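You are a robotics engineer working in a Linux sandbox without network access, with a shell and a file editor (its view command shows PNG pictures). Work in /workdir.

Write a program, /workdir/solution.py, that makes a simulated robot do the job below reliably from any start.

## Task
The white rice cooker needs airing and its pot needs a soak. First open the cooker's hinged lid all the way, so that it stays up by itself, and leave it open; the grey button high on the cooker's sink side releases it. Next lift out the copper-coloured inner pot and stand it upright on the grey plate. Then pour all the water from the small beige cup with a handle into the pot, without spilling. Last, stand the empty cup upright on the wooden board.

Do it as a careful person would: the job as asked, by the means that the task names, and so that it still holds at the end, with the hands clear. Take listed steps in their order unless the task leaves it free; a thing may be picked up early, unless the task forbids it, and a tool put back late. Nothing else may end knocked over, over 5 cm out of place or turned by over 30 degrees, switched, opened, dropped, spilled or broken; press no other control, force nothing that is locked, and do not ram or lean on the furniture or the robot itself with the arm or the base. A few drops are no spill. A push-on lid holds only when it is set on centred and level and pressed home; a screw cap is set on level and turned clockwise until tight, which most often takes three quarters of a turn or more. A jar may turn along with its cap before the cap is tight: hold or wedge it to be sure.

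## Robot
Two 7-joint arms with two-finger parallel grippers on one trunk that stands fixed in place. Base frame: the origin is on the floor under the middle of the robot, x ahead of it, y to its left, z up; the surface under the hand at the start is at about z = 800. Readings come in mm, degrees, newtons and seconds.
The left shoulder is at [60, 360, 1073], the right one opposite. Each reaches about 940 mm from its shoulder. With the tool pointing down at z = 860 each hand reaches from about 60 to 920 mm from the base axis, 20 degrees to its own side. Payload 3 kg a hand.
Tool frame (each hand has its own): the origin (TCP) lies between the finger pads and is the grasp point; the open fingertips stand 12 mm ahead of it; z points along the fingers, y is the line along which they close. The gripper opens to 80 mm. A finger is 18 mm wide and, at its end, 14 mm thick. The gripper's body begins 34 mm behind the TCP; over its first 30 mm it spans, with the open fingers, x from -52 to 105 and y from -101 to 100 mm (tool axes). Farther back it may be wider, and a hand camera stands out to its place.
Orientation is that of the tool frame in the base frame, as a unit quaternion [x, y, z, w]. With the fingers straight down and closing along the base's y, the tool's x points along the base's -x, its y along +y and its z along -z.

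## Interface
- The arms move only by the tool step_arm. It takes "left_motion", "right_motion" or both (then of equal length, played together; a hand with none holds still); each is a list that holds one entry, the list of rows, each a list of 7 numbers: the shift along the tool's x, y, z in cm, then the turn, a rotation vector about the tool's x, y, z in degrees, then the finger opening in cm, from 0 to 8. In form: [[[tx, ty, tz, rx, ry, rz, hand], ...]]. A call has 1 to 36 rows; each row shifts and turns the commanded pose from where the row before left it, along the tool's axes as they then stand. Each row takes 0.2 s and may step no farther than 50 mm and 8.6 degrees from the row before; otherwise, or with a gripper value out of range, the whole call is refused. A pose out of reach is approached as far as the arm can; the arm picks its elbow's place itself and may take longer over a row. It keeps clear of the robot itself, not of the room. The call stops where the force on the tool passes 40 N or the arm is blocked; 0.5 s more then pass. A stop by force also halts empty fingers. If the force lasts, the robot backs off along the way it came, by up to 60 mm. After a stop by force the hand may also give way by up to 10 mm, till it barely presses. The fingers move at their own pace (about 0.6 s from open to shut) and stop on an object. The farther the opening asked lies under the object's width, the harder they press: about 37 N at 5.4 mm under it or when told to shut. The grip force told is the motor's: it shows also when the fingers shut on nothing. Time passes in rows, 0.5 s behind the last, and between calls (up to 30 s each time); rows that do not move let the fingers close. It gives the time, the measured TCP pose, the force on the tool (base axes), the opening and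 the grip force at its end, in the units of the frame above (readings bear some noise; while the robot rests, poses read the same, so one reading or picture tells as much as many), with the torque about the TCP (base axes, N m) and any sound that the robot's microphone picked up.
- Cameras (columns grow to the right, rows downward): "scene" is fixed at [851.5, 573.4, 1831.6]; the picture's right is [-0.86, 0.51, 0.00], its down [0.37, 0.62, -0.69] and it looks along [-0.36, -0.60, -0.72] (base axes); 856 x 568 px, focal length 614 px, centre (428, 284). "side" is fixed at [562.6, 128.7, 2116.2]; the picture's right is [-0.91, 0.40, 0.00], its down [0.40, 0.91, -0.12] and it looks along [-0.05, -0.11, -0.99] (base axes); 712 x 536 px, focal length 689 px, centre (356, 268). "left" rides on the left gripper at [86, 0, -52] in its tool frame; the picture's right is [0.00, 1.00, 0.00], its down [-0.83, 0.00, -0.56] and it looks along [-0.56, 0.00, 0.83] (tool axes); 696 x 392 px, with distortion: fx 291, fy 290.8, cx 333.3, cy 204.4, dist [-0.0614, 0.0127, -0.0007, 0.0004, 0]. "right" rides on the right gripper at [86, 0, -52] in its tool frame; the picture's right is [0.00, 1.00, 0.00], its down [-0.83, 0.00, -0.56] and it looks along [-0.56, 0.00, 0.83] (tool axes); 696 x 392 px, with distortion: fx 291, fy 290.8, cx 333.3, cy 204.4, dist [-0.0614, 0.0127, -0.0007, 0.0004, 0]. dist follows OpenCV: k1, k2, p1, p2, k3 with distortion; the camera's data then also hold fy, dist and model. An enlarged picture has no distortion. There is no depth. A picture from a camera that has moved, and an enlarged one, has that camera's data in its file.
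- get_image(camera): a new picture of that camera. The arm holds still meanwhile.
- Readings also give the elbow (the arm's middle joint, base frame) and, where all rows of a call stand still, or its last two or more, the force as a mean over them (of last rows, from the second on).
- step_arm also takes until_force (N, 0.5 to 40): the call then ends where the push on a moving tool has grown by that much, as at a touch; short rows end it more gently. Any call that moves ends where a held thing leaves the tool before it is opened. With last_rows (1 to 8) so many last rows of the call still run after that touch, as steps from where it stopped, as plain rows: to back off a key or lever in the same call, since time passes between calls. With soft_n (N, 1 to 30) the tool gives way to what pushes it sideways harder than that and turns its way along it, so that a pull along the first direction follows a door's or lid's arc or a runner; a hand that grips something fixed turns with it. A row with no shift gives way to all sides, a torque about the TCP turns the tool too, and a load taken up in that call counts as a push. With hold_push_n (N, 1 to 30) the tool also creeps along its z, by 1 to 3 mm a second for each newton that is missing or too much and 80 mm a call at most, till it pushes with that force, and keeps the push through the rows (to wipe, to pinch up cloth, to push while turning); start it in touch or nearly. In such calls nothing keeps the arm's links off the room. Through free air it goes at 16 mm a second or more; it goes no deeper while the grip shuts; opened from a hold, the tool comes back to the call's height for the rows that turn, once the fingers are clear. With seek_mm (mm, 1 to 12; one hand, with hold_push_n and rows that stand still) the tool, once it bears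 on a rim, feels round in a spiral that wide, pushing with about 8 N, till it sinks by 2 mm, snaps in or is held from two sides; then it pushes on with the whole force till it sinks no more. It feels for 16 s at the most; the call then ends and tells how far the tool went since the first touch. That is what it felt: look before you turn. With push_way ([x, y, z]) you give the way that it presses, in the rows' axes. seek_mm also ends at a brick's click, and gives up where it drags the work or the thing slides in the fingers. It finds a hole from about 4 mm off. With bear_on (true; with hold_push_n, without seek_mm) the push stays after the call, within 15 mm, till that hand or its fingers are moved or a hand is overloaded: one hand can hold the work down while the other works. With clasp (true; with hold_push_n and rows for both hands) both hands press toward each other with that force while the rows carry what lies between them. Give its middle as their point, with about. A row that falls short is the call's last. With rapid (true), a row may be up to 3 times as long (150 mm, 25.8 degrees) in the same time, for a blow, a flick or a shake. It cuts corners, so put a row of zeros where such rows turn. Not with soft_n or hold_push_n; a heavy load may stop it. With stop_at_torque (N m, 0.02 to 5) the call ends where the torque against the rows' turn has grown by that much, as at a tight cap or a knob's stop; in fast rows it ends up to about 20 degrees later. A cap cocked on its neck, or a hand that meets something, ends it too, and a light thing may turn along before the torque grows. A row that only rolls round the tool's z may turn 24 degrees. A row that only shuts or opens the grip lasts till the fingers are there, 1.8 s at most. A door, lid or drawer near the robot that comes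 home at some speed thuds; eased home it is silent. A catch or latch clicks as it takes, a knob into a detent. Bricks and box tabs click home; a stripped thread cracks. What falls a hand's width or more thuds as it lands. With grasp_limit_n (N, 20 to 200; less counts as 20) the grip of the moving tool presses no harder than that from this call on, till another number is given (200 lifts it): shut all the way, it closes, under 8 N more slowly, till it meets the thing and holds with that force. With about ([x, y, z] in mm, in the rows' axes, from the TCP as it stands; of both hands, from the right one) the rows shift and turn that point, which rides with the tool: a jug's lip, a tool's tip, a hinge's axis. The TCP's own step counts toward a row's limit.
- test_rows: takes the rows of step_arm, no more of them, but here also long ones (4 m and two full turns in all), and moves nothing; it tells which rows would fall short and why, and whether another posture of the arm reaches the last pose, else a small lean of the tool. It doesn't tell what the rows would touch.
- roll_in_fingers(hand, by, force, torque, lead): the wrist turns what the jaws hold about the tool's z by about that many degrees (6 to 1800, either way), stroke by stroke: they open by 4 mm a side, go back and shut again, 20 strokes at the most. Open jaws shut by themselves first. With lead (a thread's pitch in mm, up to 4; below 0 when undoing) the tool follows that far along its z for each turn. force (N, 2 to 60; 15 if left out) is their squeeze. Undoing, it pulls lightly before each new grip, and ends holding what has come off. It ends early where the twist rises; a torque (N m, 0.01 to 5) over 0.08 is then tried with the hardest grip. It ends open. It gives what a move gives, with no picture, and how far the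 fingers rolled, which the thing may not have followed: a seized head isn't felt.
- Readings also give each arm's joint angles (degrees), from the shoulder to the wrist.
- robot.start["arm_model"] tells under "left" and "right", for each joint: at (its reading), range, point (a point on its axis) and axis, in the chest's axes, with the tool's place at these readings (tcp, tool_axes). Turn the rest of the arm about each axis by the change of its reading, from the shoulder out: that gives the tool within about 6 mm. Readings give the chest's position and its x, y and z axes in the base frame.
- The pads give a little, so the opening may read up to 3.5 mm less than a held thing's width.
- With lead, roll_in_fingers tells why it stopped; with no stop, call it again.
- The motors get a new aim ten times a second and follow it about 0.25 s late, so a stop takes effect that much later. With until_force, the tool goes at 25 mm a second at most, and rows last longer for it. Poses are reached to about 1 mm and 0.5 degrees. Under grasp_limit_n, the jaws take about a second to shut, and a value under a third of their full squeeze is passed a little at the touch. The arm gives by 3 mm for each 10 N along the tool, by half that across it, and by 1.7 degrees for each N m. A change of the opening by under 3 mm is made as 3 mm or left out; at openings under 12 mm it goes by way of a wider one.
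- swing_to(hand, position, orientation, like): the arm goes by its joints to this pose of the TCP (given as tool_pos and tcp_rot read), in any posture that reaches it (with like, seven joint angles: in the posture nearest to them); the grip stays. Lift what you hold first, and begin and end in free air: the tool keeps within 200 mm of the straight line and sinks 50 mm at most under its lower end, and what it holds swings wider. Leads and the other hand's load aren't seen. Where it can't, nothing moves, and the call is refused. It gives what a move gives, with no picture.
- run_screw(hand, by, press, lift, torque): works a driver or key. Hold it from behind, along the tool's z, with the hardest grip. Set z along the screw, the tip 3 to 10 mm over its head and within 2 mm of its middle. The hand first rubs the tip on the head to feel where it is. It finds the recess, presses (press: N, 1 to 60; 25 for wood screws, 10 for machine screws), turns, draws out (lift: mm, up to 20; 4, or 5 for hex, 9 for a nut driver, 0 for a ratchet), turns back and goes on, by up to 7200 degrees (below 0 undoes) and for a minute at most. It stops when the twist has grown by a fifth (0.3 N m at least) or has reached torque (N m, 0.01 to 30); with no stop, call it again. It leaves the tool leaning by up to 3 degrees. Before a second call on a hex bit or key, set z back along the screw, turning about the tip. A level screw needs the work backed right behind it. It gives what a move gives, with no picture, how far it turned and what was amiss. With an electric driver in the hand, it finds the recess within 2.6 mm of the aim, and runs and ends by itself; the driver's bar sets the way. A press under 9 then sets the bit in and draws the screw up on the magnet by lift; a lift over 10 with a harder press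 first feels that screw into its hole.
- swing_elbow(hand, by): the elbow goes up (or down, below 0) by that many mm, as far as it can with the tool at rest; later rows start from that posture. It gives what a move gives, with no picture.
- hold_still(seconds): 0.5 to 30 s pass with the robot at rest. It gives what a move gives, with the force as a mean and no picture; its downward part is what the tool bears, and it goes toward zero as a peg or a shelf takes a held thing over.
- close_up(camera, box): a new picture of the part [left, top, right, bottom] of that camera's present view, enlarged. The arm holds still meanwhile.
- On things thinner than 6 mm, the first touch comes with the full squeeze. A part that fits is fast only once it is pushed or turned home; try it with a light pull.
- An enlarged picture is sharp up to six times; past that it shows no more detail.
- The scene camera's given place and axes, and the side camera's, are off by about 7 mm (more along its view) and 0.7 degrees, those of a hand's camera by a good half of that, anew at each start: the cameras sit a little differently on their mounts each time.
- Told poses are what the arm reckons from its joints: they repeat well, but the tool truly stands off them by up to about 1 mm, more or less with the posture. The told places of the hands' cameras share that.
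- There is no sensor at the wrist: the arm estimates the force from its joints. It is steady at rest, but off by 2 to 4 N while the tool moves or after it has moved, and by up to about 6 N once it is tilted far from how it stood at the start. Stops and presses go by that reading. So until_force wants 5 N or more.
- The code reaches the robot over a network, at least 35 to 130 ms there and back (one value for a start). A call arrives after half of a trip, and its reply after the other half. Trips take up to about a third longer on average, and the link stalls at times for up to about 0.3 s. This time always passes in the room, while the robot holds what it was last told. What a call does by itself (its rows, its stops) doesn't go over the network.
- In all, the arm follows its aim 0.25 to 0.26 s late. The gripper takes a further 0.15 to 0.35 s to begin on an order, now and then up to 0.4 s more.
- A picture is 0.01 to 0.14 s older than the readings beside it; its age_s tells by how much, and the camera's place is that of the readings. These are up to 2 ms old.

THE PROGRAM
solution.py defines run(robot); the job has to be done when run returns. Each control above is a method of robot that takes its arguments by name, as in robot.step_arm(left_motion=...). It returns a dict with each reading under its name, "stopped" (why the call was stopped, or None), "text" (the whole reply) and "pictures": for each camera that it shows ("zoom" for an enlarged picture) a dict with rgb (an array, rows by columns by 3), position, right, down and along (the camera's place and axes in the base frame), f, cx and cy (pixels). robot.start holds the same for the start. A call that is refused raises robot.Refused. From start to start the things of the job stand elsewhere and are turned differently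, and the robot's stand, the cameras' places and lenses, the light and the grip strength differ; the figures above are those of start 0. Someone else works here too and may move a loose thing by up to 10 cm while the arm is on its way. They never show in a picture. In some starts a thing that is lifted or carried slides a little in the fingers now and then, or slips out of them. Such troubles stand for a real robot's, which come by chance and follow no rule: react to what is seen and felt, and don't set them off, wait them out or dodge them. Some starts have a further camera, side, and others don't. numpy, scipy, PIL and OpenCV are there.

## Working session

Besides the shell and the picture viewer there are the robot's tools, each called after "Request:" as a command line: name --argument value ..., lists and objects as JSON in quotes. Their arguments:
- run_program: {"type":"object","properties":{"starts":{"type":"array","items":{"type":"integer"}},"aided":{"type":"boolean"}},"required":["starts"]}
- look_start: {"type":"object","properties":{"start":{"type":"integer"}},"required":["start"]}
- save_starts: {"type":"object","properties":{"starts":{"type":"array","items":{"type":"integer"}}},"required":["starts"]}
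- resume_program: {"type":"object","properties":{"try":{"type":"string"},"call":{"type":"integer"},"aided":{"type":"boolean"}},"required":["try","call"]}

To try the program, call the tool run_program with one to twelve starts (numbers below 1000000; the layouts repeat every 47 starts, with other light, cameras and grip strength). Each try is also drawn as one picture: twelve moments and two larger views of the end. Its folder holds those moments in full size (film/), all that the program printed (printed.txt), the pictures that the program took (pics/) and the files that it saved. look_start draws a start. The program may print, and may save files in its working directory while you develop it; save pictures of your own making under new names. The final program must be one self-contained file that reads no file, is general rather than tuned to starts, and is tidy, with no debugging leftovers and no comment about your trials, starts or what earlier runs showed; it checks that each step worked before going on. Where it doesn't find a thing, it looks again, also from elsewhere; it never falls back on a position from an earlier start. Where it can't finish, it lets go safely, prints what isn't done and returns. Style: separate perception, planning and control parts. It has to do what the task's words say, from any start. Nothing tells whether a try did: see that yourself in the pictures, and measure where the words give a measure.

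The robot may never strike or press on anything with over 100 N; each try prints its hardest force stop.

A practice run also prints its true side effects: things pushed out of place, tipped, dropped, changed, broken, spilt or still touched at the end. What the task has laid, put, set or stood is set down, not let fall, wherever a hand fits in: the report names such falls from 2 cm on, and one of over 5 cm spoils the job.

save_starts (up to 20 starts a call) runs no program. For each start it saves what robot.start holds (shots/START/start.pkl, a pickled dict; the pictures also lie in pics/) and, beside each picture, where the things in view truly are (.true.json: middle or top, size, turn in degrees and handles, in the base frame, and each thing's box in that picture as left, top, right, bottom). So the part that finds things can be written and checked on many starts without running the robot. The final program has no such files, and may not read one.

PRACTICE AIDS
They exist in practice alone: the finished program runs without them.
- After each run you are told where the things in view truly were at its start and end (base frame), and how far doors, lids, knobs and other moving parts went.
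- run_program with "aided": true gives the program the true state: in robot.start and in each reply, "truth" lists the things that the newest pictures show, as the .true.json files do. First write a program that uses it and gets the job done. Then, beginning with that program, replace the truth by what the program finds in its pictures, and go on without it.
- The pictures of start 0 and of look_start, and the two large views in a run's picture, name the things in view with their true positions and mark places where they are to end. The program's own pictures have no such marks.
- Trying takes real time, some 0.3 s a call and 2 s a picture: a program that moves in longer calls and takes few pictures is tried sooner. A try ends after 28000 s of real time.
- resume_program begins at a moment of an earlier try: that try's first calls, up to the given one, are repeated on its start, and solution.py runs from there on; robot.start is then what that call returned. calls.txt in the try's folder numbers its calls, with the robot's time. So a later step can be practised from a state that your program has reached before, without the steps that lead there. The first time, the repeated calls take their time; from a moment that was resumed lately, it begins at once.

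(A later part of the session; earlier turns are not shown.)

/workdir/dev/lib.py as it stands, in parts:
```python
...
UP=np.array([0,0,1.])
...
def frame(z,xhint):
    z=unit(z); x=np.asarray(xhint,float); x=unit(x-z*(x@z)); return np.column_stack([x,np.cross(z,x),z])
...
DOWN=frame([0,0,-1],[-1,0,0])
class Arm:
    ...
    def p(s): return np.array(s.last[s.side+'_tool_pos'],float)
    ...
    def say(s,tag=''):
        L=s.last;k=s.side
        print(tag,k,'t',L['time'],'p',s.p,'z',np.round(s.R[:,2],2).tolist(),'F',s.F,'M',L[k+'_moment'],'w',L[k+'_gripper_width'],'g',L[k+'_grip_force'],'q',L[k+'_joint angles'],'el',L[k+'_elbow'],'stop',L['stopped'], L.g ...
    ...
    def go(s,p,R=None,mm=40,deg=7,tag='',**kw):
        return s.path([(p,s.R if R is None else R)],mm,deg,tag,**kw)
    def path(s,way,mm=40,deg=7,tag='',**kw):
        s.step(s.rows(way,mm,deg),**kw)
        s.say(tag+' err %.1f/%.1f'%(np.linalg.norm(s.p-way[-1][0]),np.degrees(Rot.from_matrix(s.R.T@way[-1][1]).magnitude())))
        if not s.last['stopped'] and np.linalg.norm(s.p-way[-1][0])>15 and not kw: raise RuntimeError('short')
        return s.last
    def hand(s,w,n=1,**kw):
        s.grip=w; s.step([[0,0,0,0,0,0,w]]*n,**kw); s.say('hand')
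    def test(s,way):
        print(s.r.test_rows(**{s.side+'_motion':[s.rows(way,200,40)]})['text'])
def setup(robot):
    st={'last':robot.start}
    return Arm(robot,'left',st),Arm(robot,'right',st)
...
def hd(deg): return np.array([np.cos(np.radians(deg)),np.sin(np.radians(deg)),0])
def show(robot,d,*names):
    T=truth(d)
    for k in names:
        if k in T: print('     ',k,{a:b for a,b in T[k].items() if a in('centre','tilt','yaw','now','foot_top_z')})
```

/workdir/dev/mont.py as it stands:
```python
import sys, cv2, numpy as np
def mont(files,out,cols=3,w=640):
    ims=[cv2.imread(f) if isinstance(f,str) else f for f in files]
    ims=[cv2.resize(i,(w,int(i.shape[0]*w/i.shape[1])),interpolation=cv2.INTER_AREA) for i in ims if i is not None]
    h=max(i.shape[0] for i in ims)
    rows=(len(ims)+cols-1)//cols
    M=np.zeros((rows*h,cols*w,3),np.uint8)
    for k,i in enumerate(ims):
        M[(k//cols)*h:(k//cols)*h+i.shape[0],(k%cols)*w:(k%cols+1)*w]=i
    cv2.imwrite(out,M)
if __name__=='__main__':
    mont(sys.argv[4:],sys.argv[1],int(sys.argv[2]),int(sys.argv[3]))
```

Request:
resume_program --try "009_start1" --call 60 --aided true

```text
start 1: the program ran to its end; ended at 100 s after 20 calls; force stops 0; side effects: inner pot is still touched; picture: runs/011_start1/film.png
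truly, at the start (base frame, mm): rice cooker lid middle [767.0, 110.0, 1016.0], turned to 1.5 degrees (shut 0.0, open 86.0); side plate middle [337.0, 160.0, 810.0], turned 6.0 degrees; cup middle [362.0, -34.0, 834.0], turned -7.0 degrees; wooden board middle [485.0, -324.0, 806.0], turned -12.0 degrees
truly, at the end (base frame, mm): rice cooker lid middle [788.0, -28.0, 1121.0], turned to 86.0 degrees (shut 0.0, open 86.0); inner pot middle [762.0, 123.0, 1201.0], turned -96.0 degrees; side plate middle [337.0, 160.0, 810.0], turned 6.0 degrees; cup middle [362.0, -34.0, 834.0], turned -7.0 degrees; wooden board middle [485.0, -324.0, 806.0], turned -12.0 degrees; lid release button middle [749.0, 251.0, 963.0], slid to -0.0 (shut 0.0, open 5.0); rice cooker middle [768.0, 114.0, 894.0], turned -82.0 degrees; pot sensor middle [768.0, 112.0, 865.0], slid to -0.0 (shut 0.0, open 5.0); plush cloth middle [568.0, 122.0, 806.0], its own corners [[479.0, 241.0, 803.0], [483.0, 7.0, 804.0], [545.0, 4.0, 808.0], [518.0, 239.0, 809.0]], 58% lying open; rice paddle middle [826.0, -232.0, 1054.0], turned 90.0 degrees
truly, parts that move: rice cooker lid turns from 0 (shut) to 86 (open) degrees: 1.5 at the start, 1.5 to 86 on the way, 86 at the end; lid release button slides from 0 (shut) to 5 (open) mm: -0 at the start, -0 to -0 on the way, -0 at the end; stove knob turns from 0 (shut) to 160 (open) degrees: 0 at the start, 0 to 0 on the way, 0 at the end; pot sensor slides from 0 (shut) to 5 (open) mm: -0 at the start, -0 to -0 on the way, -0 at the end
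, 0.01] w 7.2 g 37.2 q [38.4, 34.0, -30.6, 66.6, 15.8, 84.8, 60.2] el [271.0, 246.9, 1295.0] stop None None
      inner pot {'centre': [786.0, 94.0, 1052.0], 'yaw': -90.0, 'tilt': 19, 'foot_top_z': [955.0, 1150.0]}
60 err 2.9/1.2 left t 79.2 p [ 734.2  142.2 1154.8] z [-0.0, 0.01, -1.0] F [-2.1  1.9 -9.6] M [1.05, 0.33, -0.26] w 10.1 g 37.1 q [37.2, 33.8, -30.3, 62.0, 15.9, 88.2, 60.3] el [272.0, 251.1, 1296.1] stop None None
      inner pot {'centre': [783.0, 104.0, 1076.0], 'yaw': -93.0, 'tilt': 25, 'foot_top_z': [963.0, 1189.0]}
 err 1.0/0.8 left t 82.8 p [ 710.6  161.2 1191.5] z [-0.0, -0.0, -1.0] F [ 1.  -0.4 -3. ] M [0.28, 0.27, 0.11] w 2.9 g 37.3 q [41.1, 27.8, -35.0, 67.0, 15.8, 89.6, 59.0] el [246.9, 260.1, 1321.0] stop None None
      inner pot {'centre': [779.0, 108.0, 1141.0], 'yaw': -90.0, 'tilt': 2, 'foot_top_z': [1077.0, 1206.0]}
tilt 10 err 0.7/0.4 left t 84.3 p [ 702.4  167.9 1191.1] z [0.13, -0.11, -0.99] F [ 1.2  1.  -3.3] M [0.19, 0.41, -0.05] w 2.9 g 37.4 q [45.3, 17.2, -35.6, 83.9, 15.2, 73.4, 58.2] el [205.0, 282.1, 1355.1] stop None None
      inner pot {'centre': [777.0, 110.0, 1156.0], 'yaw': -90.0, 'tilt': 8, 'foot_top_z': [1077.0, 1235.0]}
tilt 20 err 0.3/0.3 left t 85.9 p [ 695.1  174.  1191.7] z [0.26, -0.23, -0.94] F [ 0.4  0.  -4.5] M [0.11, 0.23, 0.01] w 2.9 g 36.5 q [47.0, 8.7, -35.1, 97.1, 16.8, 58.6, 56.2] el [173.0, 309.0, 1375.0] stop None None
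      inner pot {'centre': [773.0, 113.0, 1174.0], 'yaw': -92.0, 'tilt': 18, 'foot_top_z': [1073.0, 1275.0]}
tilt 30 err 0.5/0.1 left t 87.5 p [ 688.1  180.4 1191.6] z [0.38, -0.32, -0.87] F [-0.3 -0.2 -5.3] M [0.3, 0.07, -0.08] w 2.9 g 37.4 q [47.4, 2.3, -34.3, 107.5, 20.5, 45.1, 51.8] el [149.2, 331.9, 1386.0] stop None None
      inner pot {'centre': [767.0, 118.0, 1191.0], 'yaw': -94.0, 'tilt': 28, 'foot_top_z': [1072.0, 1310.0]}
tilt 36 err 0.8/0.3 left t 88.7 p [ 683.1  184.9 1191. ] z [0.45, -0.38, -0.81] F [ 1.3 -1.9 -6.8] M [0.3, 0.17, -0.09] w 2.9 g 37.5 q [47.5, -1.1, -33.7, 113.3, 24.9, 37.0, 47.1] el [136.0, 345.0, 1389.9] stop None None
      inner pot {'centre': [762.0, 123.0, 1201.0], 'yaw': -96.0, 'tilt': 34, 'foot_top_z': [1073.0, 1330.0]}
      inner pot {'centre': [762.0, 123.0, 1201.0], 'yaw': -96.0, 'tilt': 34, 'foot_top_z': [1073.0, 1330.0]}
      inner pot {'centre': [762.0, 123.0, 1201.0], 'yaw': -96.0, 'tilt': 34, 'foot_top_z': [1073.0, 1330.0]}
      inner pot {'centre': [762.0, 123.0, 1201.0], 'yaw': -96.0, 'tilt': 34, 'foot_top_z': [1073.0, 1330.0]}
```

```bash
cd /workdir; r=$(ls -d runs/* | tail -1); cat $r/printed.txt | cut -c1-150; python3 dev/mont.py out/m1.png 3 640 $(ls $r/pics/*.png | tail -6) 
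```

```text
 err 0.4/0.3 left t 68.5 p [ 735.8  137.5 1141.4] z [-0.0, 0.0, -1.0] F [ 1.6 -0.4  0.2] M [0.07, 0.12, 0.07] w 50.0 g 0.1 q [38.1, 34.4, -31.2, 63.4,
 err 0.6/0.3 left t 71.2 p [ 735.9  137.1 1091.6] z [-0.0, 0.0, -1.0] F [ 0.6 -0.9 -0.5] M [0.14, 0.13, 0.18] w 50.0 g 0.2 q [39.5, 33.7, -30.6, 71.8,
      inner pot {'centre': [769.0, 110.0, 1005.0], 'yaw': -89.0, 'tilt': 36, 'foot_top_z': [876.0, 1133.0]}
hand left t 73.6 p [ 733.3  142.7 1092.1] z [-0.02, 0.02, -1.0] F [-9.3  9.   2.9] M [0.73, 0.72, 0.27] w 12.2 g 37.4 q [39.3, 34.1, -30.9, 71.0, 16.0
      inner pot {'centre': [772.0, 106.0, 1008.0], 'yaw': -91.0, 'tilt': 32, 'foot_top_z': [885.0, 1131.0]}
10 err 3.7/0.3 left t 74.8 p [ 733.8  140.8 1099. ] z [-0.02, 0.02, -1.0] F [-4.4  4.6 -2.6] M [0.48, 0.55, 0.04] w 10.4 g 36.7 q [39.0, 34.3, -30.7, 
      inner pot {'centre': [777.0, 100.0, 1019.0], 'yaw': -91.0, 'tilt': 28, 'foot_top_z': [904.0, 1134.0]}
30 err 0.7/0.2 left t 76.4 p [ 732.9  142.1 1121.9] z [-0.02, 0.02, -1.0] F [-1.4  2.7 -4.9] M [0.5, 0.73, 0.01] w 7.2 g 37.2 q [38.4, 34.0, -30.6, 66
      inner pot {'centre': [786.0, 94.0, 1052.0], 'yaw': -90.0, 'tilt': 19, 'foot_top_z': [955.0, 1150.0]}
60 err 2.9/1.2 left t 79.2 p [ 734.2  142.2 1154.8] z [-0.0, 0.01, -1.0] F [-2.1  1.9 -9.6] M [1.05, 0.33, -0.26] w 10.1 g 37.1 q [37.2, 33.8, -30.3, 
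      inner pot {'centre': [783.0, 104.0, 1076.0], 'yaw': -93.0, 'tilt': 25, 'foot_top_z': [963.0, 1189.0]}
 err 1.0/0.8 left t 82.8 p [ 710.6  161.2 1191.5] z [-0.0, -0.0, -1.0] F [ 1.  -0.4 -3. ] M [0.28, 0.27, 0.11] w 2.9 g 37.3 q [41.1, 27.8, -35.0, 67.0
      inner pot {'centre': [779.0, 108.0, 1141.0], 'yaw': -90.0, 'tilt': 2, 'foot_top_z': [1077.0, 1206.0]}
tilt 10 err 0.7/0.4 left t 84.3 p [ 702.4  167.9 1191.1] z [0.13, -0.11, -0.99] F [ 1.2  1.  -3.3] M [0.19, 0.41, -0.05] w 2.9 g 37.4 q [45.3, 17.2, -
      inner pot {'centre': [777.0, 110.0, 1156.0], 'yaw': -90.0, 'tilt': 8, 'foot_top_z': [1077.0, 1235.0]}
tilt 20 err 0.3/0.3 left t 85.9 p [ 695.1  174.  1191.7] z [0.26, -0.23, -0.94] F [ 0.4  0.  -4.5] M [0.11, 0.23, 0.01] w 2.9 g 36.5 q [47.0, 8.7, -35
      inner pot {'centre': [773.0, 113.0, 1174.0], 'yaw': -92.0, 'tilt': 18, 'foot_top_z': [1073.0, 1275.0]}
tilt 30 err 0.5/0.1 left t 87.5 p [ 688.1  180.4 1191.6] z [0.38, -0.32, -0.87] F [-0.3 -0.2 -5.3] M [0.3, 0.07, -0.08] w 2.9 g 37.4 q [47.4, 2.3, -34
      inner pot {'centre': [767.0, 118.0, 1191.0], 'yaw': -94.0, 'tilt': 28, 'foot_top_z': [1072.0, 1310.0]}
tilt 36 err 0.8/0.3 left t 88.7 p [ 683.1  184.9 1191. ] z [0.45, -0.38, -0.81] F [ 1.3 -1.9 -6.8] M [0.3, 0.17, -0.09] w 2.9 g 37.5 q [47.5, -1.1, -3
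      inner pot {'centre': [762.0, 123.0, 1201.0], 'yaw': -96.0, 'tilt': 34, 'foot_top_z': [1073.0, 1330.0]}
      inner pot {'centre': [762.0, 123.0, 1201.0], 'yaw': -96.0, 'tilt': 34, 'foot_top_z': [1073.0, 1330.0]}
      inner pot {'centre': [762.0, 123.0, 1201.0], 'yaw': -96.0, 'tilt': 34, 'foot_top_z': [1073.0, 1330.0]}
      inner pot {'centre': [762.0, 123.0, 1201.0], 'yaw': -96.0, 'tilt': 34, 'foot_top_z': [1073.0, 1330.0]}
```

View /workdir/out/m1.png

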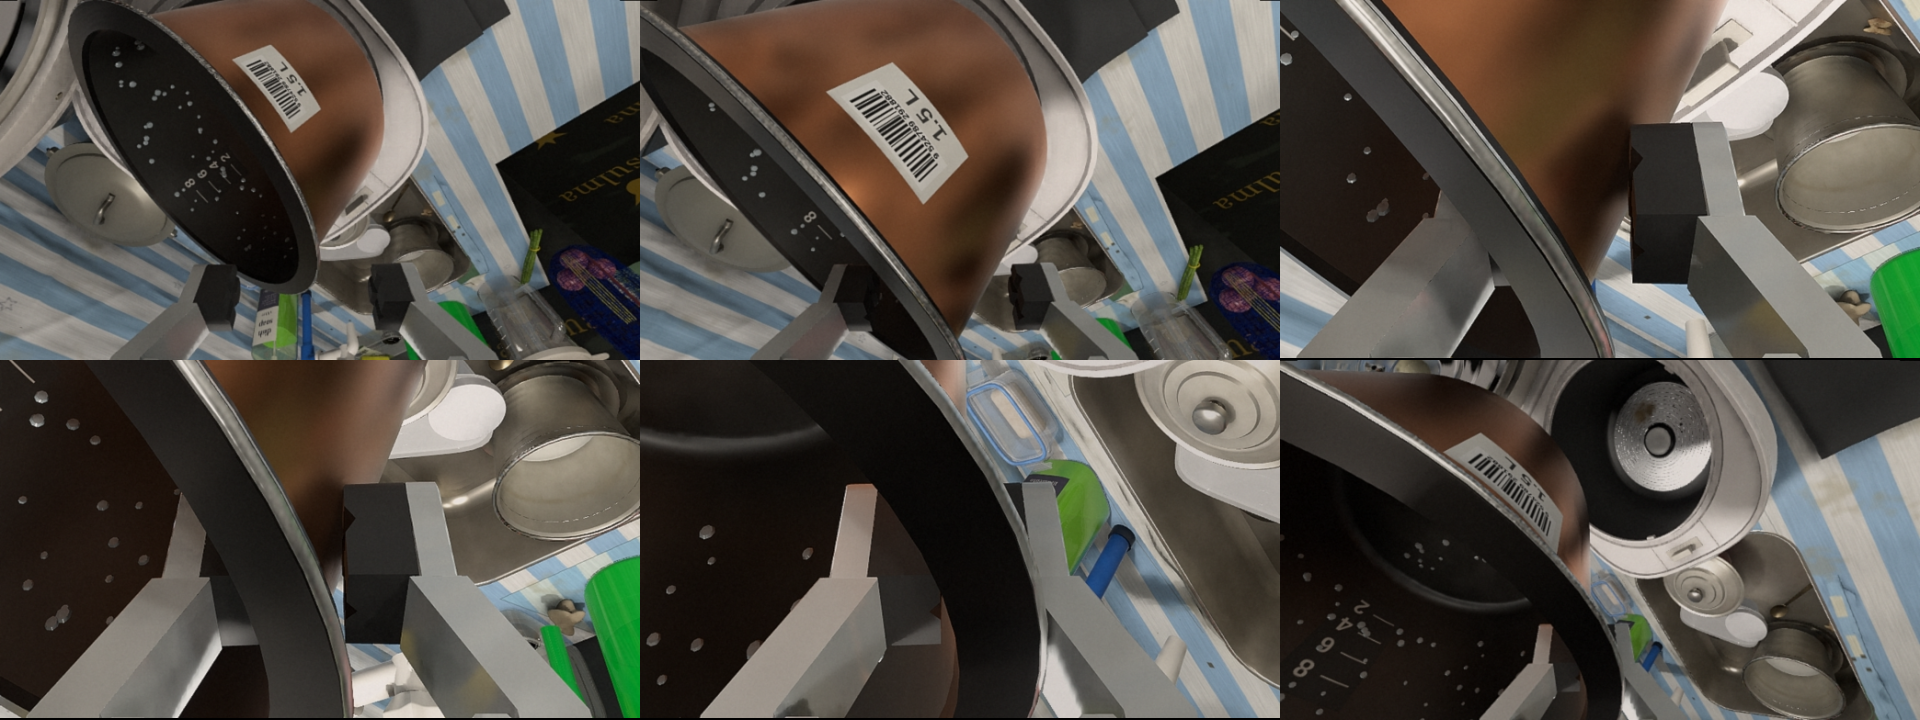

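```bash
cd /workdir; cat > dev/e1.py <<'E'
def run(robot):
    L,Rr=setup(robot)
    c=np.array([767,111,986.]); d=hd(137)
    L.grip=3.0
    L.go([600,280,1200],DOWN)
    R=frame(-UP,hd(47))
    g=c+d*94.5
    L.go(g+UP*120,R)
    robot.get_image(camera='left')
    e=hd(208)
    for pitch in (10,20,25,30):
        z=-e*np.cos(np.radians(pitch))-UP*np.sin(np.radians(pitch))
        RR=frame(z,hd(118))
        Rr.test([([420,-200,1250],DOWN),(c+e*220+UP*110,RR),(c+e*102+UP*50,RR)])
    pitch=25
    z=-e*np.cos(np.radians(pitch))-UP*np.sin(np.radians(pitch))
    RR=frame(z,hd(118))
    Rr.grip=2.4
    Rr.go([420,-200,1250],DOWN)
    Rr.go(c+e*220+UP*110,RR)
    robot.get_image(camera='right')
    L.go(g+UP*22)
    L.go(g,mm=1.5,until_force=6)
    L.hand(0,4)
    L.go(L.p+UP*55,mm=5); show(robot,L.last,'inner pot')
    robot.get_image(camera='left')
    zf=L.p[2]-7.5-94*(1-np.cos(np.radians(71)))*np.sin(np.radians(4.5))
    Rr.go(np.r_[(c+e*140)[:2],zf+6],RR)
    robot.get_image(camera='right'); robot.get_image(camera='scene')
    Rr.go(np.r_[(c+e*103)[:2],zf+3],RR,mm=3,until_force=6)
    robot.close_up(camera='right',box=[230,230,440,392])
    robot.get_image(camera='left')
    Rr.hand(0,4); show(robot,Rr.last,'inner pot'); L.say()
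    robot.close_up(camera='right',box=[230,230,440,392])
    L.hand(3.0,3); show(robot,L.last,'inner pot'); Rr.say()
    robot.get_image(camera='left')
    robot.get_image(camera='scene')
E
cat dev/lib.py dev/e1.py > solution.py
```

```text
(no output)
```

Request:
resume_program --try "003_start1" --call 22 --aided true

```text
start 1: the program ran to its end; ended at 56 s after 26 calls; force stops 0; side effects: inner pot is still touched; picture: runs/012_start1/film.png
truly, at the start (base frame, mm): rice cooker lid middle [767.0, 110.0, 1016.0], turned to 1.5 degrees (shut 0.0, open 86.0); side plate middle [337.0, 160.0, 810.0], turned 6.0 degrees; cup middle [362.0, -34.0, 834.0], turned -7.0 degrees; wooden board middle [485.0, -324.0, 806.0], turned -12.0 degrees
truly, at the end (base frame, mm): rice cooker lid middle [789.0, -29.0, 1121.0], turned to 86.0 degrees (shut 0.0, open 86.0); inner pot middle [763.0, 109.0, 967.0], turned -93.0 degrees; side plate middle [337.0, 160.0, 810.0], turned 6.0 degrees; cup middle [362.0, -34.0, 834.0], turned -7.0 degrees; wooden board middle [485.0, -324.0, 806.0], turned -12.0 degrees; lid release button middle [745.0, 249.0, 963.0], slid to -0.0 (shut 0.0, open 5.0); rice cooker middle [767.0, 112.0, 894.0], turned -81.0 degrees; cook lever middle [743.0, 264.0, 885.0], slid to -0.0 (shut 0.0, open 14.0); plush cloth middle [568.0, 122.0, 806.0], its own corners [[479.0, 241.0, 803.0], [483.0, 7.0, 804.0], [545.0, 4.0, 808.0], [518.0, 239.0, 809.0]], 58% lying open; hand towel middle [569.0, -67.0, 811.0], its own corners [[490.0, -113.0, 803.0], [500.0, -118.0, 808.0], [504.0, -135.0, 809.0], [491.0, -111.0, 821.0]], 29% lying open; rice paddle middle [826.0, -232.0, 1054.0], turned 90.0 degrees;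 stove knob middle [711.0, -212.0, 850.0], turned to 0.0 degrees (shut 0.0, open 160.0); steel bowl middle [888.0, -224.0, 988.0], turned -90.0 degrees; steel pot lid middle [871.0, 382.0, 811.0], turned -90.0 degrees; saucepan middle [871.0, -267.0, 966.0], turned -110.0 degrees; gas stove middle [880.0, -217.0, 861.0], turned -90.0 degrees
truly, parts that move: rice cooker lid turns from 0 (shut) to 86 (open) degrees: 1.5 at the start, 1.5 to 86 on the way, 86 at the end; lid release button slides from 0 (shut) to 5 (open) mm: -0 at the start, -0 to -0 on the way, -0 at the end; cook lever slides from 0 (shut) to 14 (open) mm: -0 at the start, -0 to -0 on the way, -0 at the end; tap knob turns from 0 (shut) to 180 (open) degrees: 0 at the start, 0 to 0 on the way, 0 at the end; soap pump slides from 0 (shut) to 16 (open) mm: -0 at the start, -0 to -0 on the way, -0 at the end; stove knob turns from 0 (shut) to 160 (open) degrees: 0 at the start, 0 to 0 on the way, 0 at the end
, -1.0] F [ 1.3 -1.2 -0.8] M [0.21, 0.15, 0.11] w 29.9 g 0.1 q [34.4, 24.9, -21.3, 95.4, 9.9, 61.9, -122.4] el [244.3, 269.9, 1326.9] stop None None
 err 7.0/0.2 left t 41.7 p [697.7 175.1 993. ] z [-0.01, 0.0, -1.0] F [ 1.2  0.2 -0.4] M [0.0, 0.12, 0.03] w 29.9 g 0.1 q [34.0, 25.8, -20.8, 96.3, 10.1, 60.1, -122.5] el [248.0, 268.9, 1324.3] stop stopped in row 15 (left hand): the force on the tool changed by as much as was asked; the commanded pose now lies on the row's line, as far along as the tool got None
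hand left t 43.5 p [697.9 175.2 993.1] z [-0.01, 0.0, -1.0] F [ 2.2  0.9 -0.8] M [-0.06, 0.09, 0.08] w 11.5 g 37.7 q [34.0, 25.8, -20.8, 96.3, 10.2, 60.1, -122.5] el [248.0, 268.9, 1324.3] stop None None
 err 1.2/0.1 left t 46.4 p [ 699.   174.8 1047.9] z [-0.0, 0.0, -1.0] F [ 2.8 -2.  -6.4] M [0.04, -0.05, 0.03] w 11.2 g 36.7 q [33.6, 22.9, -20.7, 92.2, 8.4, 66.7, -121.4] el [238.1, 276.9, 1333.8] stop None None
      inner pot {'centre': [762.0, 113.0, 973.0], 'yaw': -93.0, 'tilt': 5, 'foot_top_z': [902.0, 1045.0]}
 err 0.5/0.1 right t 47.8 p [ 643.1   45.6 1041.1] z [0.8, 0.42, -0.42] F [-0.7  2.7  0.8] M [0.03, -0.05, -0.24] w 24.1 g 0.0 q [61.1, 27.3, -27.0, 122.1, 5.6, -30.7, 99.7] el [194.0, -194.0, 1320.0] stop None None
 err 0.6/0.2 right t 51.3 p [ 676.5   63.  1038.4] z [0.8, 0.42, -0.42] F [0.3 3.2 0.1] M [-0.01, 0.03, -0.18] w 24.1 g 0.0 q [57.0, 32.1, -24.4, 113.8, 3.9, -27.5, 101.3] el [214.9, -184.0, 1301.0] stop None None
hand right t 53.4 p [ 676.4   63.3 1038.8] z [0.8, 0.43, -0.41] F [-0.8  3.9  1.2] M [0.4, -0.35, -0.52] w 6.8 g 37.5 q [56.5, 32.3, -23.9, 113.8, 3.9, -28.5, 101.9] el [216.1, -185.0, 1300.1] stop None None
      inner pot {'centre': [762.0, 112.0, 974.0], 'yaw': -92.0, 'tilt': 4, 'foot_top_z': [904.0, 1043.0]}
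 left t 53.4 p [ 699.1  175.3 1047.4] z [-0.0, -0.0, -1.0] F [ 3.  -1.  -6.1] M [-0.1, -0.03, 0.19] w 11.2 g 36.9 q [33.4, 22.9, -20.5, 92.2, 8.9, 66.6, -121.6] el [238.1, 276.9, 1333.8] stop None None
hand left t 55.9 p [ 699.4  175.4 1047.3] z [-0.01, -0.01, -1.0] F [ 0.6 -0.1 -1.4] M [0.0, 0.09, 0.16] w 30.2 g 0.0 q [33.2, 23.1, -20.4, 92.0, 9.3, 66.9, -121.7] el [239.1, 277.0, 1332.9] stop None None
      inner pot {'centre': [763.0, 109.0, 967.0], 'yaw': -93.0, 'tilt': 6, 'foot_top_z': [894.0, 1040.0]}
 right t 55.9 p [ 677.7   63.9 1036.6] z [0.8, 0.43, -0.41] F [ 5.   7.2 -0.3] M [0.14, -0.37, -0.45] w 5.8 g 37.5 q [56.6, 32.7, -24.0, 113.4, 3.8, -28.3, 101.6] el [217.1, -183.0, 1298.0] stop None None
```

```bash
cd /workdir; r=$(ls -d runs/* | tail -1); cat $r/printed.txt | cut -c1-250; python3 dev/mont.py out/m1.png 3 640 $(ls $r/pics/*.png | tail -9) 
```

```text
 err 1.3/0.2 left t 26.2 p [ 600.5  278.9 1199.5] z [0.0, 0.0, -1.0] F [ 2.3 -0.2 -2. ] M [0.04, 0.31, 0.03] w 29.9 g 0.0 q [38.1, -3.5, -28.6, 103.2, -1.8, 79.8, 9.7] el [126.0, 358.0, 1393.0] stop None None
 err 1.1/0.5 left t 30.6 p [ 698.   176.2 1106.8] z [-0.01, 0.0, -1.0] F [ 0.1  0.2 -1.8] M [-0.01, 0.03, 0.04] w 29.9 g 0.0 q [33.5, 21.2, -21.2, 85.9, 7.7, 74.7, -121.2] el [231.7, 282.0, 1340.0] stop None None
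every row is in reach
every row is in reach
every row is in reach
every row is in reach
 err 0.4/0.3 right t 33.0 p [ 419.7 -200.2 1249.8] z [-0.0, -0.0, -1.0] F [-0.1  1.5  0.2] M [-0.18, 0.09, 0.2] w 24.1 g 0.1 q [18.4, -29.0, 4.1, 121.2, 2.0, 87.9, 21.7] el [-19.0, -379.9, 1389.0] stop None None
 err 1.5/0.2 right t 36.8 p [ 574.1    7.7 1096.7] z [0.8, 0.42, -0.42] F [-1.6  2.   1.8] M [0.13, 0.04, -0.35] w 24.1 g 0.1 q [75.0, 9.9, -35.1, 137.4, 17.5, -30.4, 85.1] el [137.1, -256.0, 1373.0] stop None None
 err 0.7/0.2 left t 38.1 p [ 697.6  175.2 1008.6] z [-0.01, 0.0, -1.0] F [ 1.3 -1.2 -0.8] M [0.21, 0.15, 0.11] w 29.9 g 0.1 q [34.4, 24.9, -21.3, 95.4, 9.9, 61.9, -122.4] el [244.3, 269.9, 1326.9] stop None None
 err 7.0/0.2 left t 41.7 p [697.7 175.1 993. ] z [-0.01, 0.0, -1.0] F [ 1.2  0.2 -0.4] M [0.0, 0.12, 0.03] w 29.9 g 0.1 q [34.0, 25.8, -20.8, 96.3, 10.1, 60.1, -122.5] el [248.0, 268.9, 1324.3] stop stopped in row 15 (left hand): the force on the too
hand left t 43.5 p [697.9 175.2 993.1] z [-0.01, 0.0, -1.0] F [ 2.2  0.9 -0.8] M [-0.06, 0.09, 0.08] w 11.5 g 37.7 q [34.0, 25.8, -20.8, 96.3, 10.2, 60.1, -122.5] el [248.0, 268.9, 1324.3] stop None None
 err 1.2/0.1 left t 46.4 p [ 699.   174.8 1047.9] z [-0.0, 0.0, -1.0] F [ 2.8 -2.  -6.4] M [0.04, -0.05, 0.03] w 11.2 g 36.7 q [33.6, 22.9, -20.7, 92.2, 8.4, 66.7, -121.4] el [238.1, 276.9, 1333.8] stop None None
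      inner pot {'centre': [762.0, 113.0, 973.0], 'yaw': -93.0, 'tilt': 5, 'foot_top_z': [902.0, 1045.0]}
 err 0.5/0.1 right t 47.8 p [ 643.1   45.6 1041.1] z [0.8, 0.42, -0.42] F [-0.7  2.7  0.8] M [0.03, -0.05, -0.24] w 24.1 g 0.0 q [61.1, 27.3, -27.0, 122.1, 5.6, -30.7, 99.7] el [194.0, -194.0, 1320.0] stop None None
 err 0.6/0.2 right t 51.3 p [ 676.5   63.  1038.4] z [0.8, 0.42, -0.42] F [0.3 3.2 0.1] M [-0.01, 0.03, -0.18] w 24.1 g 0.0 q [57.0, 32.1, -24.4, 113.8, 3.9, -27.5, 101.3] el [214.9, -184.0, 1301.0] stop None None
hand right t 53.4 p [ 676.4   63.3 1038.8] z [0.8, 0.43, -0.41] F [-0.8  3.9  1.2] M [0.4, -0.35, -0.52] w 6.8 g 37.5 q [56.5, 32.3, -23.9, 113.8, 3.9, -28.5, 101.9] el [216.1, -185.0, 1300.1] stop None None
      inner pot {'centre': [762.0, 112.0, 974.0], 'yaw': -92.0, 'tilt': 4, 'foot_top_z': [904.0, 1043.0]}
 left t 53.4 p [ 699.1  175.3 1047.4] z [-0.0, -0.0, -1.0] F [ 3.  -1.  -6.1] M [-0.1, -0.03, 0.19] w 11.2 g 36.9 q [33.4, 22.9, -20.5, 92.2, 8.9, 66.6, -121.6] el [238.1, 276.9, 1333.8] stop None None
hand left t 55.9 p [ 699.4  175.4 1047.3] z [-0.01, -0.01, -1.0] F [ 0.6 -0.1 -1.4] M [0.0, 0.09, 0.16] w 30.2 g 0.0 q [33.2, 23.1, -20.4, 92.0, 9.3, 66.9, -121.7] el [239.1, 277.0, 1332.9] stop None None
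      inner pot {'centre': [763.0, 109.0, 967.0], 'yaw': -93.0, 'tilt': 6, 'foot_top_z': [894.0, 1040.0]}
 right t 55.9 p [ 677.7   63.9 1036.6] z [0.8, 0.43, -0.41] F [ 5.   7.2 -0.3] M [0.14, -0.37, -0.45] w 5.8 g 37.5 q [56.6, 32.7, -24.0, 113.4, 3.8, -28.3, 101.6] el [217.1, -183.0, 1298.0] stop None None
```

View /workdir/out/m1.png

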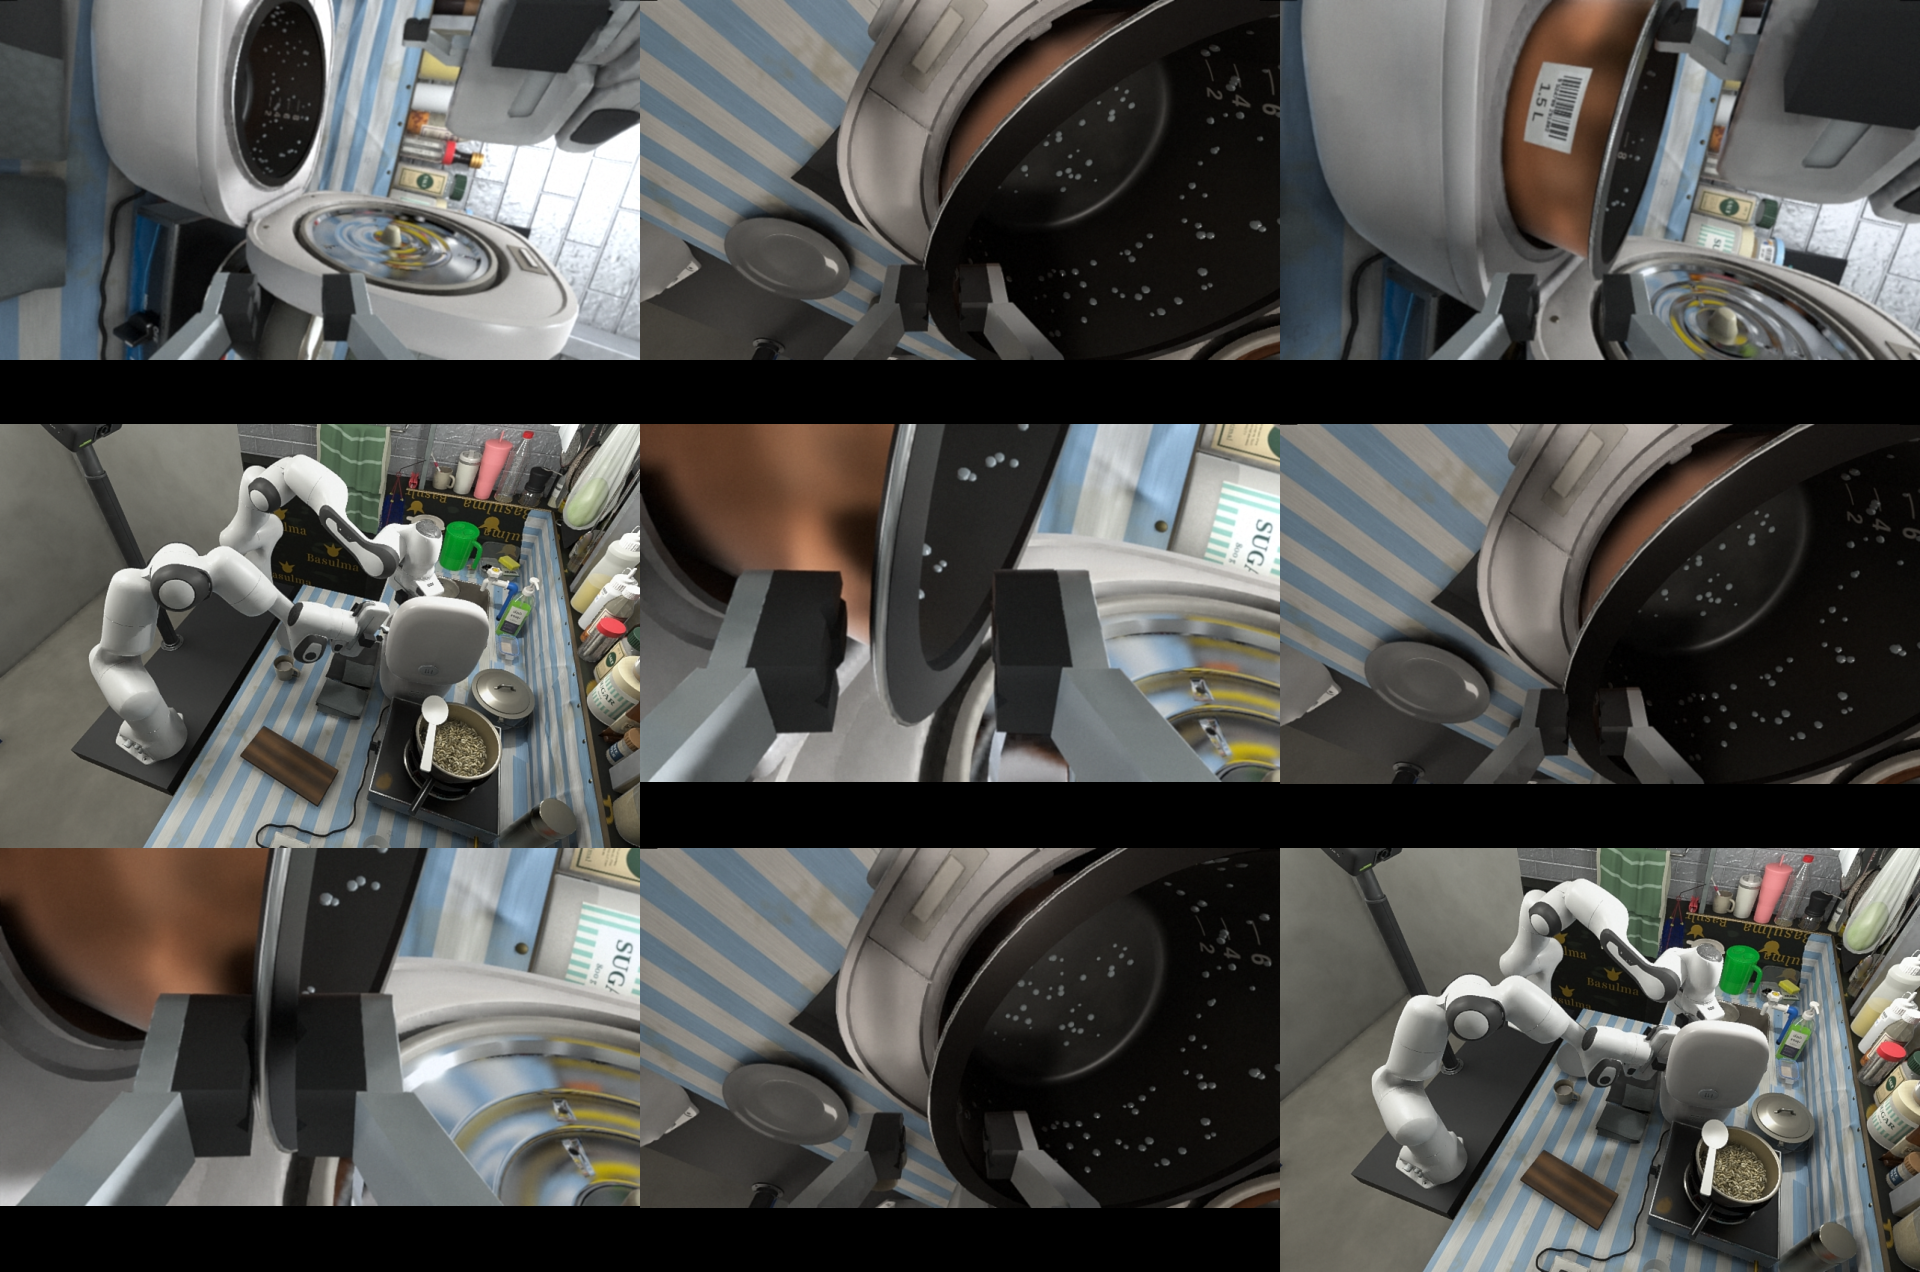

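```bash
cd /workdir; tail -1 runs/012_start1/calls.txt; cat > dev/e1.py <<'E'
def run(robot):
    L,Rr=setup(robot)
    c=np.array([767,111,986.]); d=hd(137); e=hd(208)
    L.grip=3.0; Rr.grip=0
    p=L.p
    L.go(p-UP*31-d*6,mm=4,until_force=8); show(robot,L.last,'inner pot')
    L.hand(0,4); show(robot,L.last,'inner pot'); Rr.say()
    robot.close_up(camera='left',box=[230,230,440,392])
    Rr.hand(2.6,2); show(robot,L.last,'inner pot'); L.say()
    Rr.go(Rr.p+e*40,mm=10)
    Rr.go(Rr.p+e*60+UP*60)
    Rr.go([400,-300,1200],DOWN)
    show(robot,robot.get_image(camera='left'),'inner pot')
    p=L.p
    for dz in (40,80,115):
        L.go(p+UP*dz,mm=8,tag=str(dz)); show(robot,L.last,'inner pot','rice cooker')
    robot.get_image(camera='left')
    z=L.p[2]
    def pose(cen,az): return (np.r_[np.array(cen[:2])+hd(az)[:2]*89,cen[2]],frame(-UP,hd(az-90)))
    L.path([pose([520,170,z],137)],mm=25); show(robot,L.last,'inner pot')
    L.path([pose([520,170,z],a) for a in range(144,331,7)],mm=30,deg=7.5); show(robot,L.last,'inner pot')
    robot.get_image(camera='left')
    L.path([pose([337,160,z-100],330)],mm=25); show(robot,L.last,'inner pot')
    robot.get_image(camera='left'); robot.get_image(camera='right')
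    L.path([pose([337,160,935],330)],mm=20); show(robot,L.last,'inner pot')
    L.path([pose([337,160,900],330)],mm=2,until_force=6); show(robot,L.last,'inner pot','side plate')
    L.hand(3.4,2); show(robot,L.last,'inner pot','side plate')
    L.go(L.p+UP*50+hd(330)*4,mm=10); show(robot,L.last,'inner pot','side plate')
    L.go([450,400,1200],DOWN)
    robot.get_image(camera='left');robot.get_image(camera='scene')
E
cat dev/lib.py dev/e1.py > solution.py
```

```text
48 56.2 s get_image
```

Request:
resume_program --try "012_start1" --call 48 --aided true

```text
start 1: the program ran to its end; ended at 98 s after 25 calls; force stops 0; side effects: none; picture: runs/013_start1/film.png
truly, at the start (base frame, mm): rice cooker lid middle [767.0, 110.0, 1016.0], turned to 1.5 degrees (shut 0.0, open 86.0); side plate middle [337.0, 160.0, 810.0], turned 6.0 degrees; cup middle [362.0, -34.0, 834.0], turned -7.0 degrees; wooden board middle [485.0, -324.0, 806.0], turned -12.0 degrees
truly, at the end (base frame, mm): rice cooker lid middle [789.0, -29.0, 1121.0], turned to 86.0 degrees (shut 0.0, open 86.0); inner pot middle [344.0, 164.0, 871.0], turned 100.0 degrees; side plate middle [337.0, 160.0, 810.0], turned 5.0 degrees; cup middle [362.0, -34.0, 834.0], turned -7.0 degrees; wooden board middle [485.0, -324.0, 806.0], turned -12.0 degrees; lid release button middle [745.0, 249.0, 963.0], slid to -0.0 (shut 0.0, open 5.0); net bag middle [526.0, 770.0, 1020.0], turned -90.0 degrees
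truly, parts that move: rice cooker lid turns from 0 (shut) to 86 (open) degrees: 1.5 at the start, 1.5 to 86 on the way, 86 at the end; lid release button slides from 0 (shut) to 5 (open) mm: -0 at the start, -0 to -0 on the way, -0 at the end; cook lever slides from 0 (shut) to 14 (open) mm: -0 at the start, -0 to -0 on the way, -0 at the end; tap knob turns from 0 (shut) to 180 (open) degrees: 0 at the start, 0 to 0 on the way, 0 at the end; soap pump slides from 0 (shut) to 16 (open) mm: -0 at the start, -0 to -0 on the way, -0 at the end; stove knob turns from 0 (shut) to 160 (open) degrees: 0 at the start, 0 to 0 on the way, 0 at the end; right soap box clip turns from 0 (shut) to 90 (open) degrees: 60 at the start, 60 to 60 on the way, 60 at the end; pot sensor slides from 0 (shut) to 5 (open) mm: -0 at the start, -0 to -0 on the way, -0 at the end
 z [0.0, 0.0, -1.0] F [ 1.1  0.5 -2.9] M [-0.26, 0.0, 0.0] w 2.9 g 37.1 q [18.0, 4.1, 6.2, 104.2, -0.5, 71.4, 80.2] el [157.0, 318.8, 1381.8] stop None None
      inner pot {'centre': [525.0, 174.0, 1083.0], 'yaw': 96.0, 'tilt': 5, 'foot_top_z': [1011.0, 1155.0]}
 err 0.7/0.4 left t 86.8 p [ 414.1  114.8 1031.1] z [-0.0, -0.0, -1.0] F [ 1.1 -0.2 -5. ] M [-0.08, -0.2, 0.04] w 2.9 g 36.7 q [24.6, -17.6, 9.8, 143.7, 4.0, 53.7, 91.9] el [38.0, 355.0, 1399.0] stop None None
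      inner pot {'centre': [341.0, 162.0, 981.0], 'yaw': 100.0, 'tilt': 5, 'foot_top_z': [910.0, 1053.0]}
 err 0.7/0.3 left t 88.7 p [414.4 115.  935.3] z [0.0, -0.0, -1.0] F [ 1.9 -1.4 -5.5] M [0.05, -0.04, 0.08] w 2.9 g 36.9 q [23.7, -7.1, 11.2, 149.5, 2.3, 37.3, 92.8] el [90.9, 329.1, 1397.0] stop None None
      inner pot {'centre': [342.0, 163.0, 885.0], 'yaw': 100.0, 'tilt': 5, 'foot_top_z': [813.0, 958.0]}
 err 22.3/0.5 left t 91.2 p [415.  114.8 922.3] z [-0.01, 0.0, -1.0] F [ 0.9 -1.  -3.4] M [-0.05, -0.09, 0.09] w 2.9 g 37.4 q [23.5, -5.0, 11.3, 149.5, 1.9, 35.9, 92.9] el [101.9, 324.1, 1395.1] stop stopped in row 9 (left hand): the force on the tool changed by as much as was asked; the commanded pose now lies on the row's line, as far along as the tool got None
      inner pot {'centre': [343.0, 163.0, 873.0], 'yaw': 100.0, 'tilt': 5, 'foot_top_z': [802.0, 945.0]}
      side plate {'centre': [337.0, 160.0, 810.0], 'yaw': 5.0, 'tilt': 0, 'foot_top_z': [800.0, 820.0]}
hand left t 92.8 p [413.9 114.7 922.8] z [-0.0, 0.0, -1.0] F [ 0.7 -0.3 -1. ] M [0.04, -0.03, -0.07] w 33.8 g 0.2 q [23.5, -5.4, 11.4, 149.9, 1.8, 35.5, 93.4] el [100.0, 325.0, 1395.1] stop None None
      inner pot {'centre': [344.0, 164.0, 871.0], 'yaw': 100.0, 'tilt': 3, 'foot_top_z': [803.0, 939.0]}
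      side plate {'centre': [337.0, 160.0, 810.0], 'yaw': 5.0, 'tilt': 0, 'foot_top_z': [800.0, 820.0]}
 err 0.5/0.0 left t 94.7 p [417.2 113.2 972.7] z [-0.0, 0.0, -1.0] F [ 0.8 -1.3 -0.7] M [0.07, 0.09, 0.06] w 33.8 g 0.1 q [23.6, -11.2, 11.2, 147.0, 3.1, 44.1, 92.4] el [70.0, 338.0, 1399.1] stop None None
      inner pot {'centre': [344.0, 164.0, 871.0], 'yaw': 100.0, 'tilt': 3, 'foot_top_z': [803.0, 939.0]}
      side plate {'centre': [337.0, 160.0, 810.0], 'yaw': 5.0, 'tilt': 0, 'foot_top_z': [800.0, 820.0]}
 err 1.1/0.2 left t 97.3 p [ 450.3  400.1 1198.9] z [-0.0, -0.0, -1.0] F [1.3 0.3 0.5] M [0.0, 0.23, -0.08] w 33.8 g 0.1 q [20.3, -32.7, -20.3, 129.5, -10.8, 81.7, 4.5] el [-29.0, 424.0, 1381.0] stop None None
```

```bash
cd /workdir; r=$(ls -d runs/* | tail -1); cat $r/printed.txt | cut -c1-200 | head -24; python3 dev/mont.py out/m1.png 3 640 $(ls $r/pics/*.png | tail -8) 
```

```text
 err 1.6/0.9 left t 58.4 p [ 702.4  170.9 1016.5] z [-0.01, 0.0, -1.0] F [ 1.4 -0.4  0.7] M [-0.07, 0.21, 0.16] w 30.2 g 0.1 q [33.0, 25.2, -19.7, 93.4, 9.2, 63.3, -121.8] el [247.0, 271.9, 1326.2] st
      inner pot {'centre': [763.0, 108.0, 967.0], 'yaw': -93.0, 'tilt': 6, 'foot_top_z': [894.0, 1040.0]}
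hand left t 60.5 p [ 702.6  170.8 1016.2] z [-0.01, 0.0, -1.0] F [ 1.3 -1.2  0.5] M [0.03, 0.16, 0.24] w 2.9 g 36.8 q [33.0, 25.3, -19.7, 93.2, 9.2, 63.5, -121.7] el [247.2, 271.0, 1325.7] stop None N
      inner pot {'centre': [763.0, 109.0, 967.0], 'yaw': -92.0, 'tilt': 6, 'foot_top_z': [894.0, 1040.0]}
 right t 60.5 p [ 677.6   64.1 1036.6] z [0.8, 0.43, -0.41] F [ 4.4  7.2 -0.2] M [0.11, -0.33, -0.46] w 5.8 g 36.9 q [56.7, 32.7, -24.1, 113.4, 3.9, -28.3, 101.6] el [216.8, -183.0, 1298.0] stop None 
hand right t 63.1 p [ 678.    64.8 1035.7] z [0.81, 0.43, -0.4] F [-0.7  4.8  0.7] M [-0.11, 0.11, -0.43] w 25.6 g 0.0 q [56.3, 33.1, -23.8, 113.2, 3.8, -29.1, 101.8] el [218.1, -182.1, 1295.9] stop N
      inner pot {'centre': [763.0, 110.0, 965.0], 'yaw': -92.0, 'tilt': 6, 'foot_top_z': [892.0, 1038.0]}
 left t 63.1 p [ 702.6  171.1 1015.3] z [-0.01, 0.01, -1.0] F [ 2.5  0.3 -0.1] M [0.22, 0.24, 0.26] w 2.9 g 37.4 q [33.1, 25.5, -19.8, 93.1, 8.9, 63.6, -121.5] el [248.0, 271.0, 1324.9] stop None None
 err 4.5/0.9 right t 64.5 p [ 641.5   43.8 1039.4] z [0.8, 0.43, -0.42] F [-1.7  5.  -0.8] M [0.01, -0.01, -0.56] w 25.6 g 0.0 q [57.9, 26.6, -23.1, 122.6, 6.8, -31.5, 97.6] el [197.9, -199.7, 1321.9]
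 err 1.1/0.1 right t 65.9 p [ 587.9   16.4 1099. ] z [0.8, 0.43, -0.42] F [-2.   2.6  0.8] M [0.01, 0.13, -0.4] w 25.6 g 0.0 q [67.5, 11.4, -28.1, 134.2, 16.9, -29.2, 85.4] el [147.0, -251.1, 1368.0] 
 err 2.7/0.4 right t 69.9 p [ 400.3 -298.3 1202.1] z [-0.0, -0.0, -1.0] F [-0.2  1.4 -1.8] M [-0.05, -0.17, 0.17] w 25.6 g 0.1 q [37.7, -41.7, -19.5, 134.9, -13.0, 85.3, 24.3] el [-44.0, -475.0, 1360.
      inner pot {'centre': [763.0, 110.0, 965.0], 'yaw': -92.0, 'tilt': 6, 'foot_top_z': [892.0, 1038.0]}
40 err 2.0/0.7 left t 71.9 p [ 702.6  172.2 1057.1] z [0.0, 0.01, -1.0] F [ 2.3  0.8 -6.2] M [0.41, -0.13, 0.32] w 2.9 g 37.3 q [32.8, 23.1, -19.7, 90.5, 7.7, 67.8, -120.6] el [238.9, 277.1, 1333.0] s
      inner pot {'centre': [764.0, 111.0, 1008.0], 'yaw': -92.0, 'tilt': 5, 'foot_top_z': [936.0, 1079.0]}
      rice cooker {'centre': [767.0, 112.0, 894.0], 'yaw': -81.0, 'tilt': 0, 'foot_top_z': [800.0, 989.0]}
80 err 1.0/0.9 left t 73.5 p [ 701.6  171.1 1095.1] z [-0.01, 0.0, -1.0] F [ 0.5 -0.5 -3.5] M [0.34, 0.32, -0.11] w 2.9 g 37.3 q [32.1, 22.1, -19.2, 86.1, 7.5, 73.5, -120.8] el [236.0, 281.0, 1336.1] 
      inner pot {'centre': [762.0, 109.0, 1045.0], 'yaw': -93.0, 'tilt': 6, 'foot_top_z': [972.0, 1118.0]}
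      rice cooker {'centre': [767.0, 112.0, 894.0], 'yaw': -81.0, 'tilt': 0, 'foot_top_z': [800.0, 989.0]}
115 err 0.8/0.0 left t 75.2 p [ 702.2  170.9 1131.1] z [-0.01, 0.0, -1.0] F [ 0.9 -0.1 -4.6] M [0.28, 0.22, 0.11] w 2.9 g 36.5 q [31.5, 21.9, -18.9, 81.1, 7.1, 78.6, -120.5] el [236.0, 284.0, 1337.0] 
      inner pot {'centre': [762.0, 109.0, 1081.0], 'yaw': -93.0, 'tilt': 6, 'foot_top_z': [1008.0, 1154.0]}
      rice cooker {'centre': [767.0, 112.0, 894.0], 'yaw': -81.0, 'tilt': 0, 'foot_top_z': [800.0, 989.0]}
 err 2.2/0.2 left t 78.2 p [ 455.3  230.4 1129. ] z [0.0, 0.0, -1.0] F [ 0.2 -0.4 -4.8] M [0.3, 0.28, 0.05] w 2.9 g 36.8 q [36.2, -26.5, -15.7, 135.9, -7.6, 69.9, -108.2] el [17.0, 418.8, 1391.0] stop
      inner pot {'centre': [516.0, 168.0, 1079.0], 'yaw': -93.0, 'tilt': 5, 'foot_top_z': [1007.0, 1151.0]}
 err 2.4/0.3 left t 84.2 p [ 593.3  121.7 1132.9] z [0.0, 0.0, -1.0] F [ 1.1  0.5 -2.9] M [-0.26, 0.0, 0.0] w 2.9 g 37.1 q [18.0, 4.1, 6.2, 104.2, -0.5, 71.4, 80.2] el [157.0, 318.8, 1381.8] stop None
```

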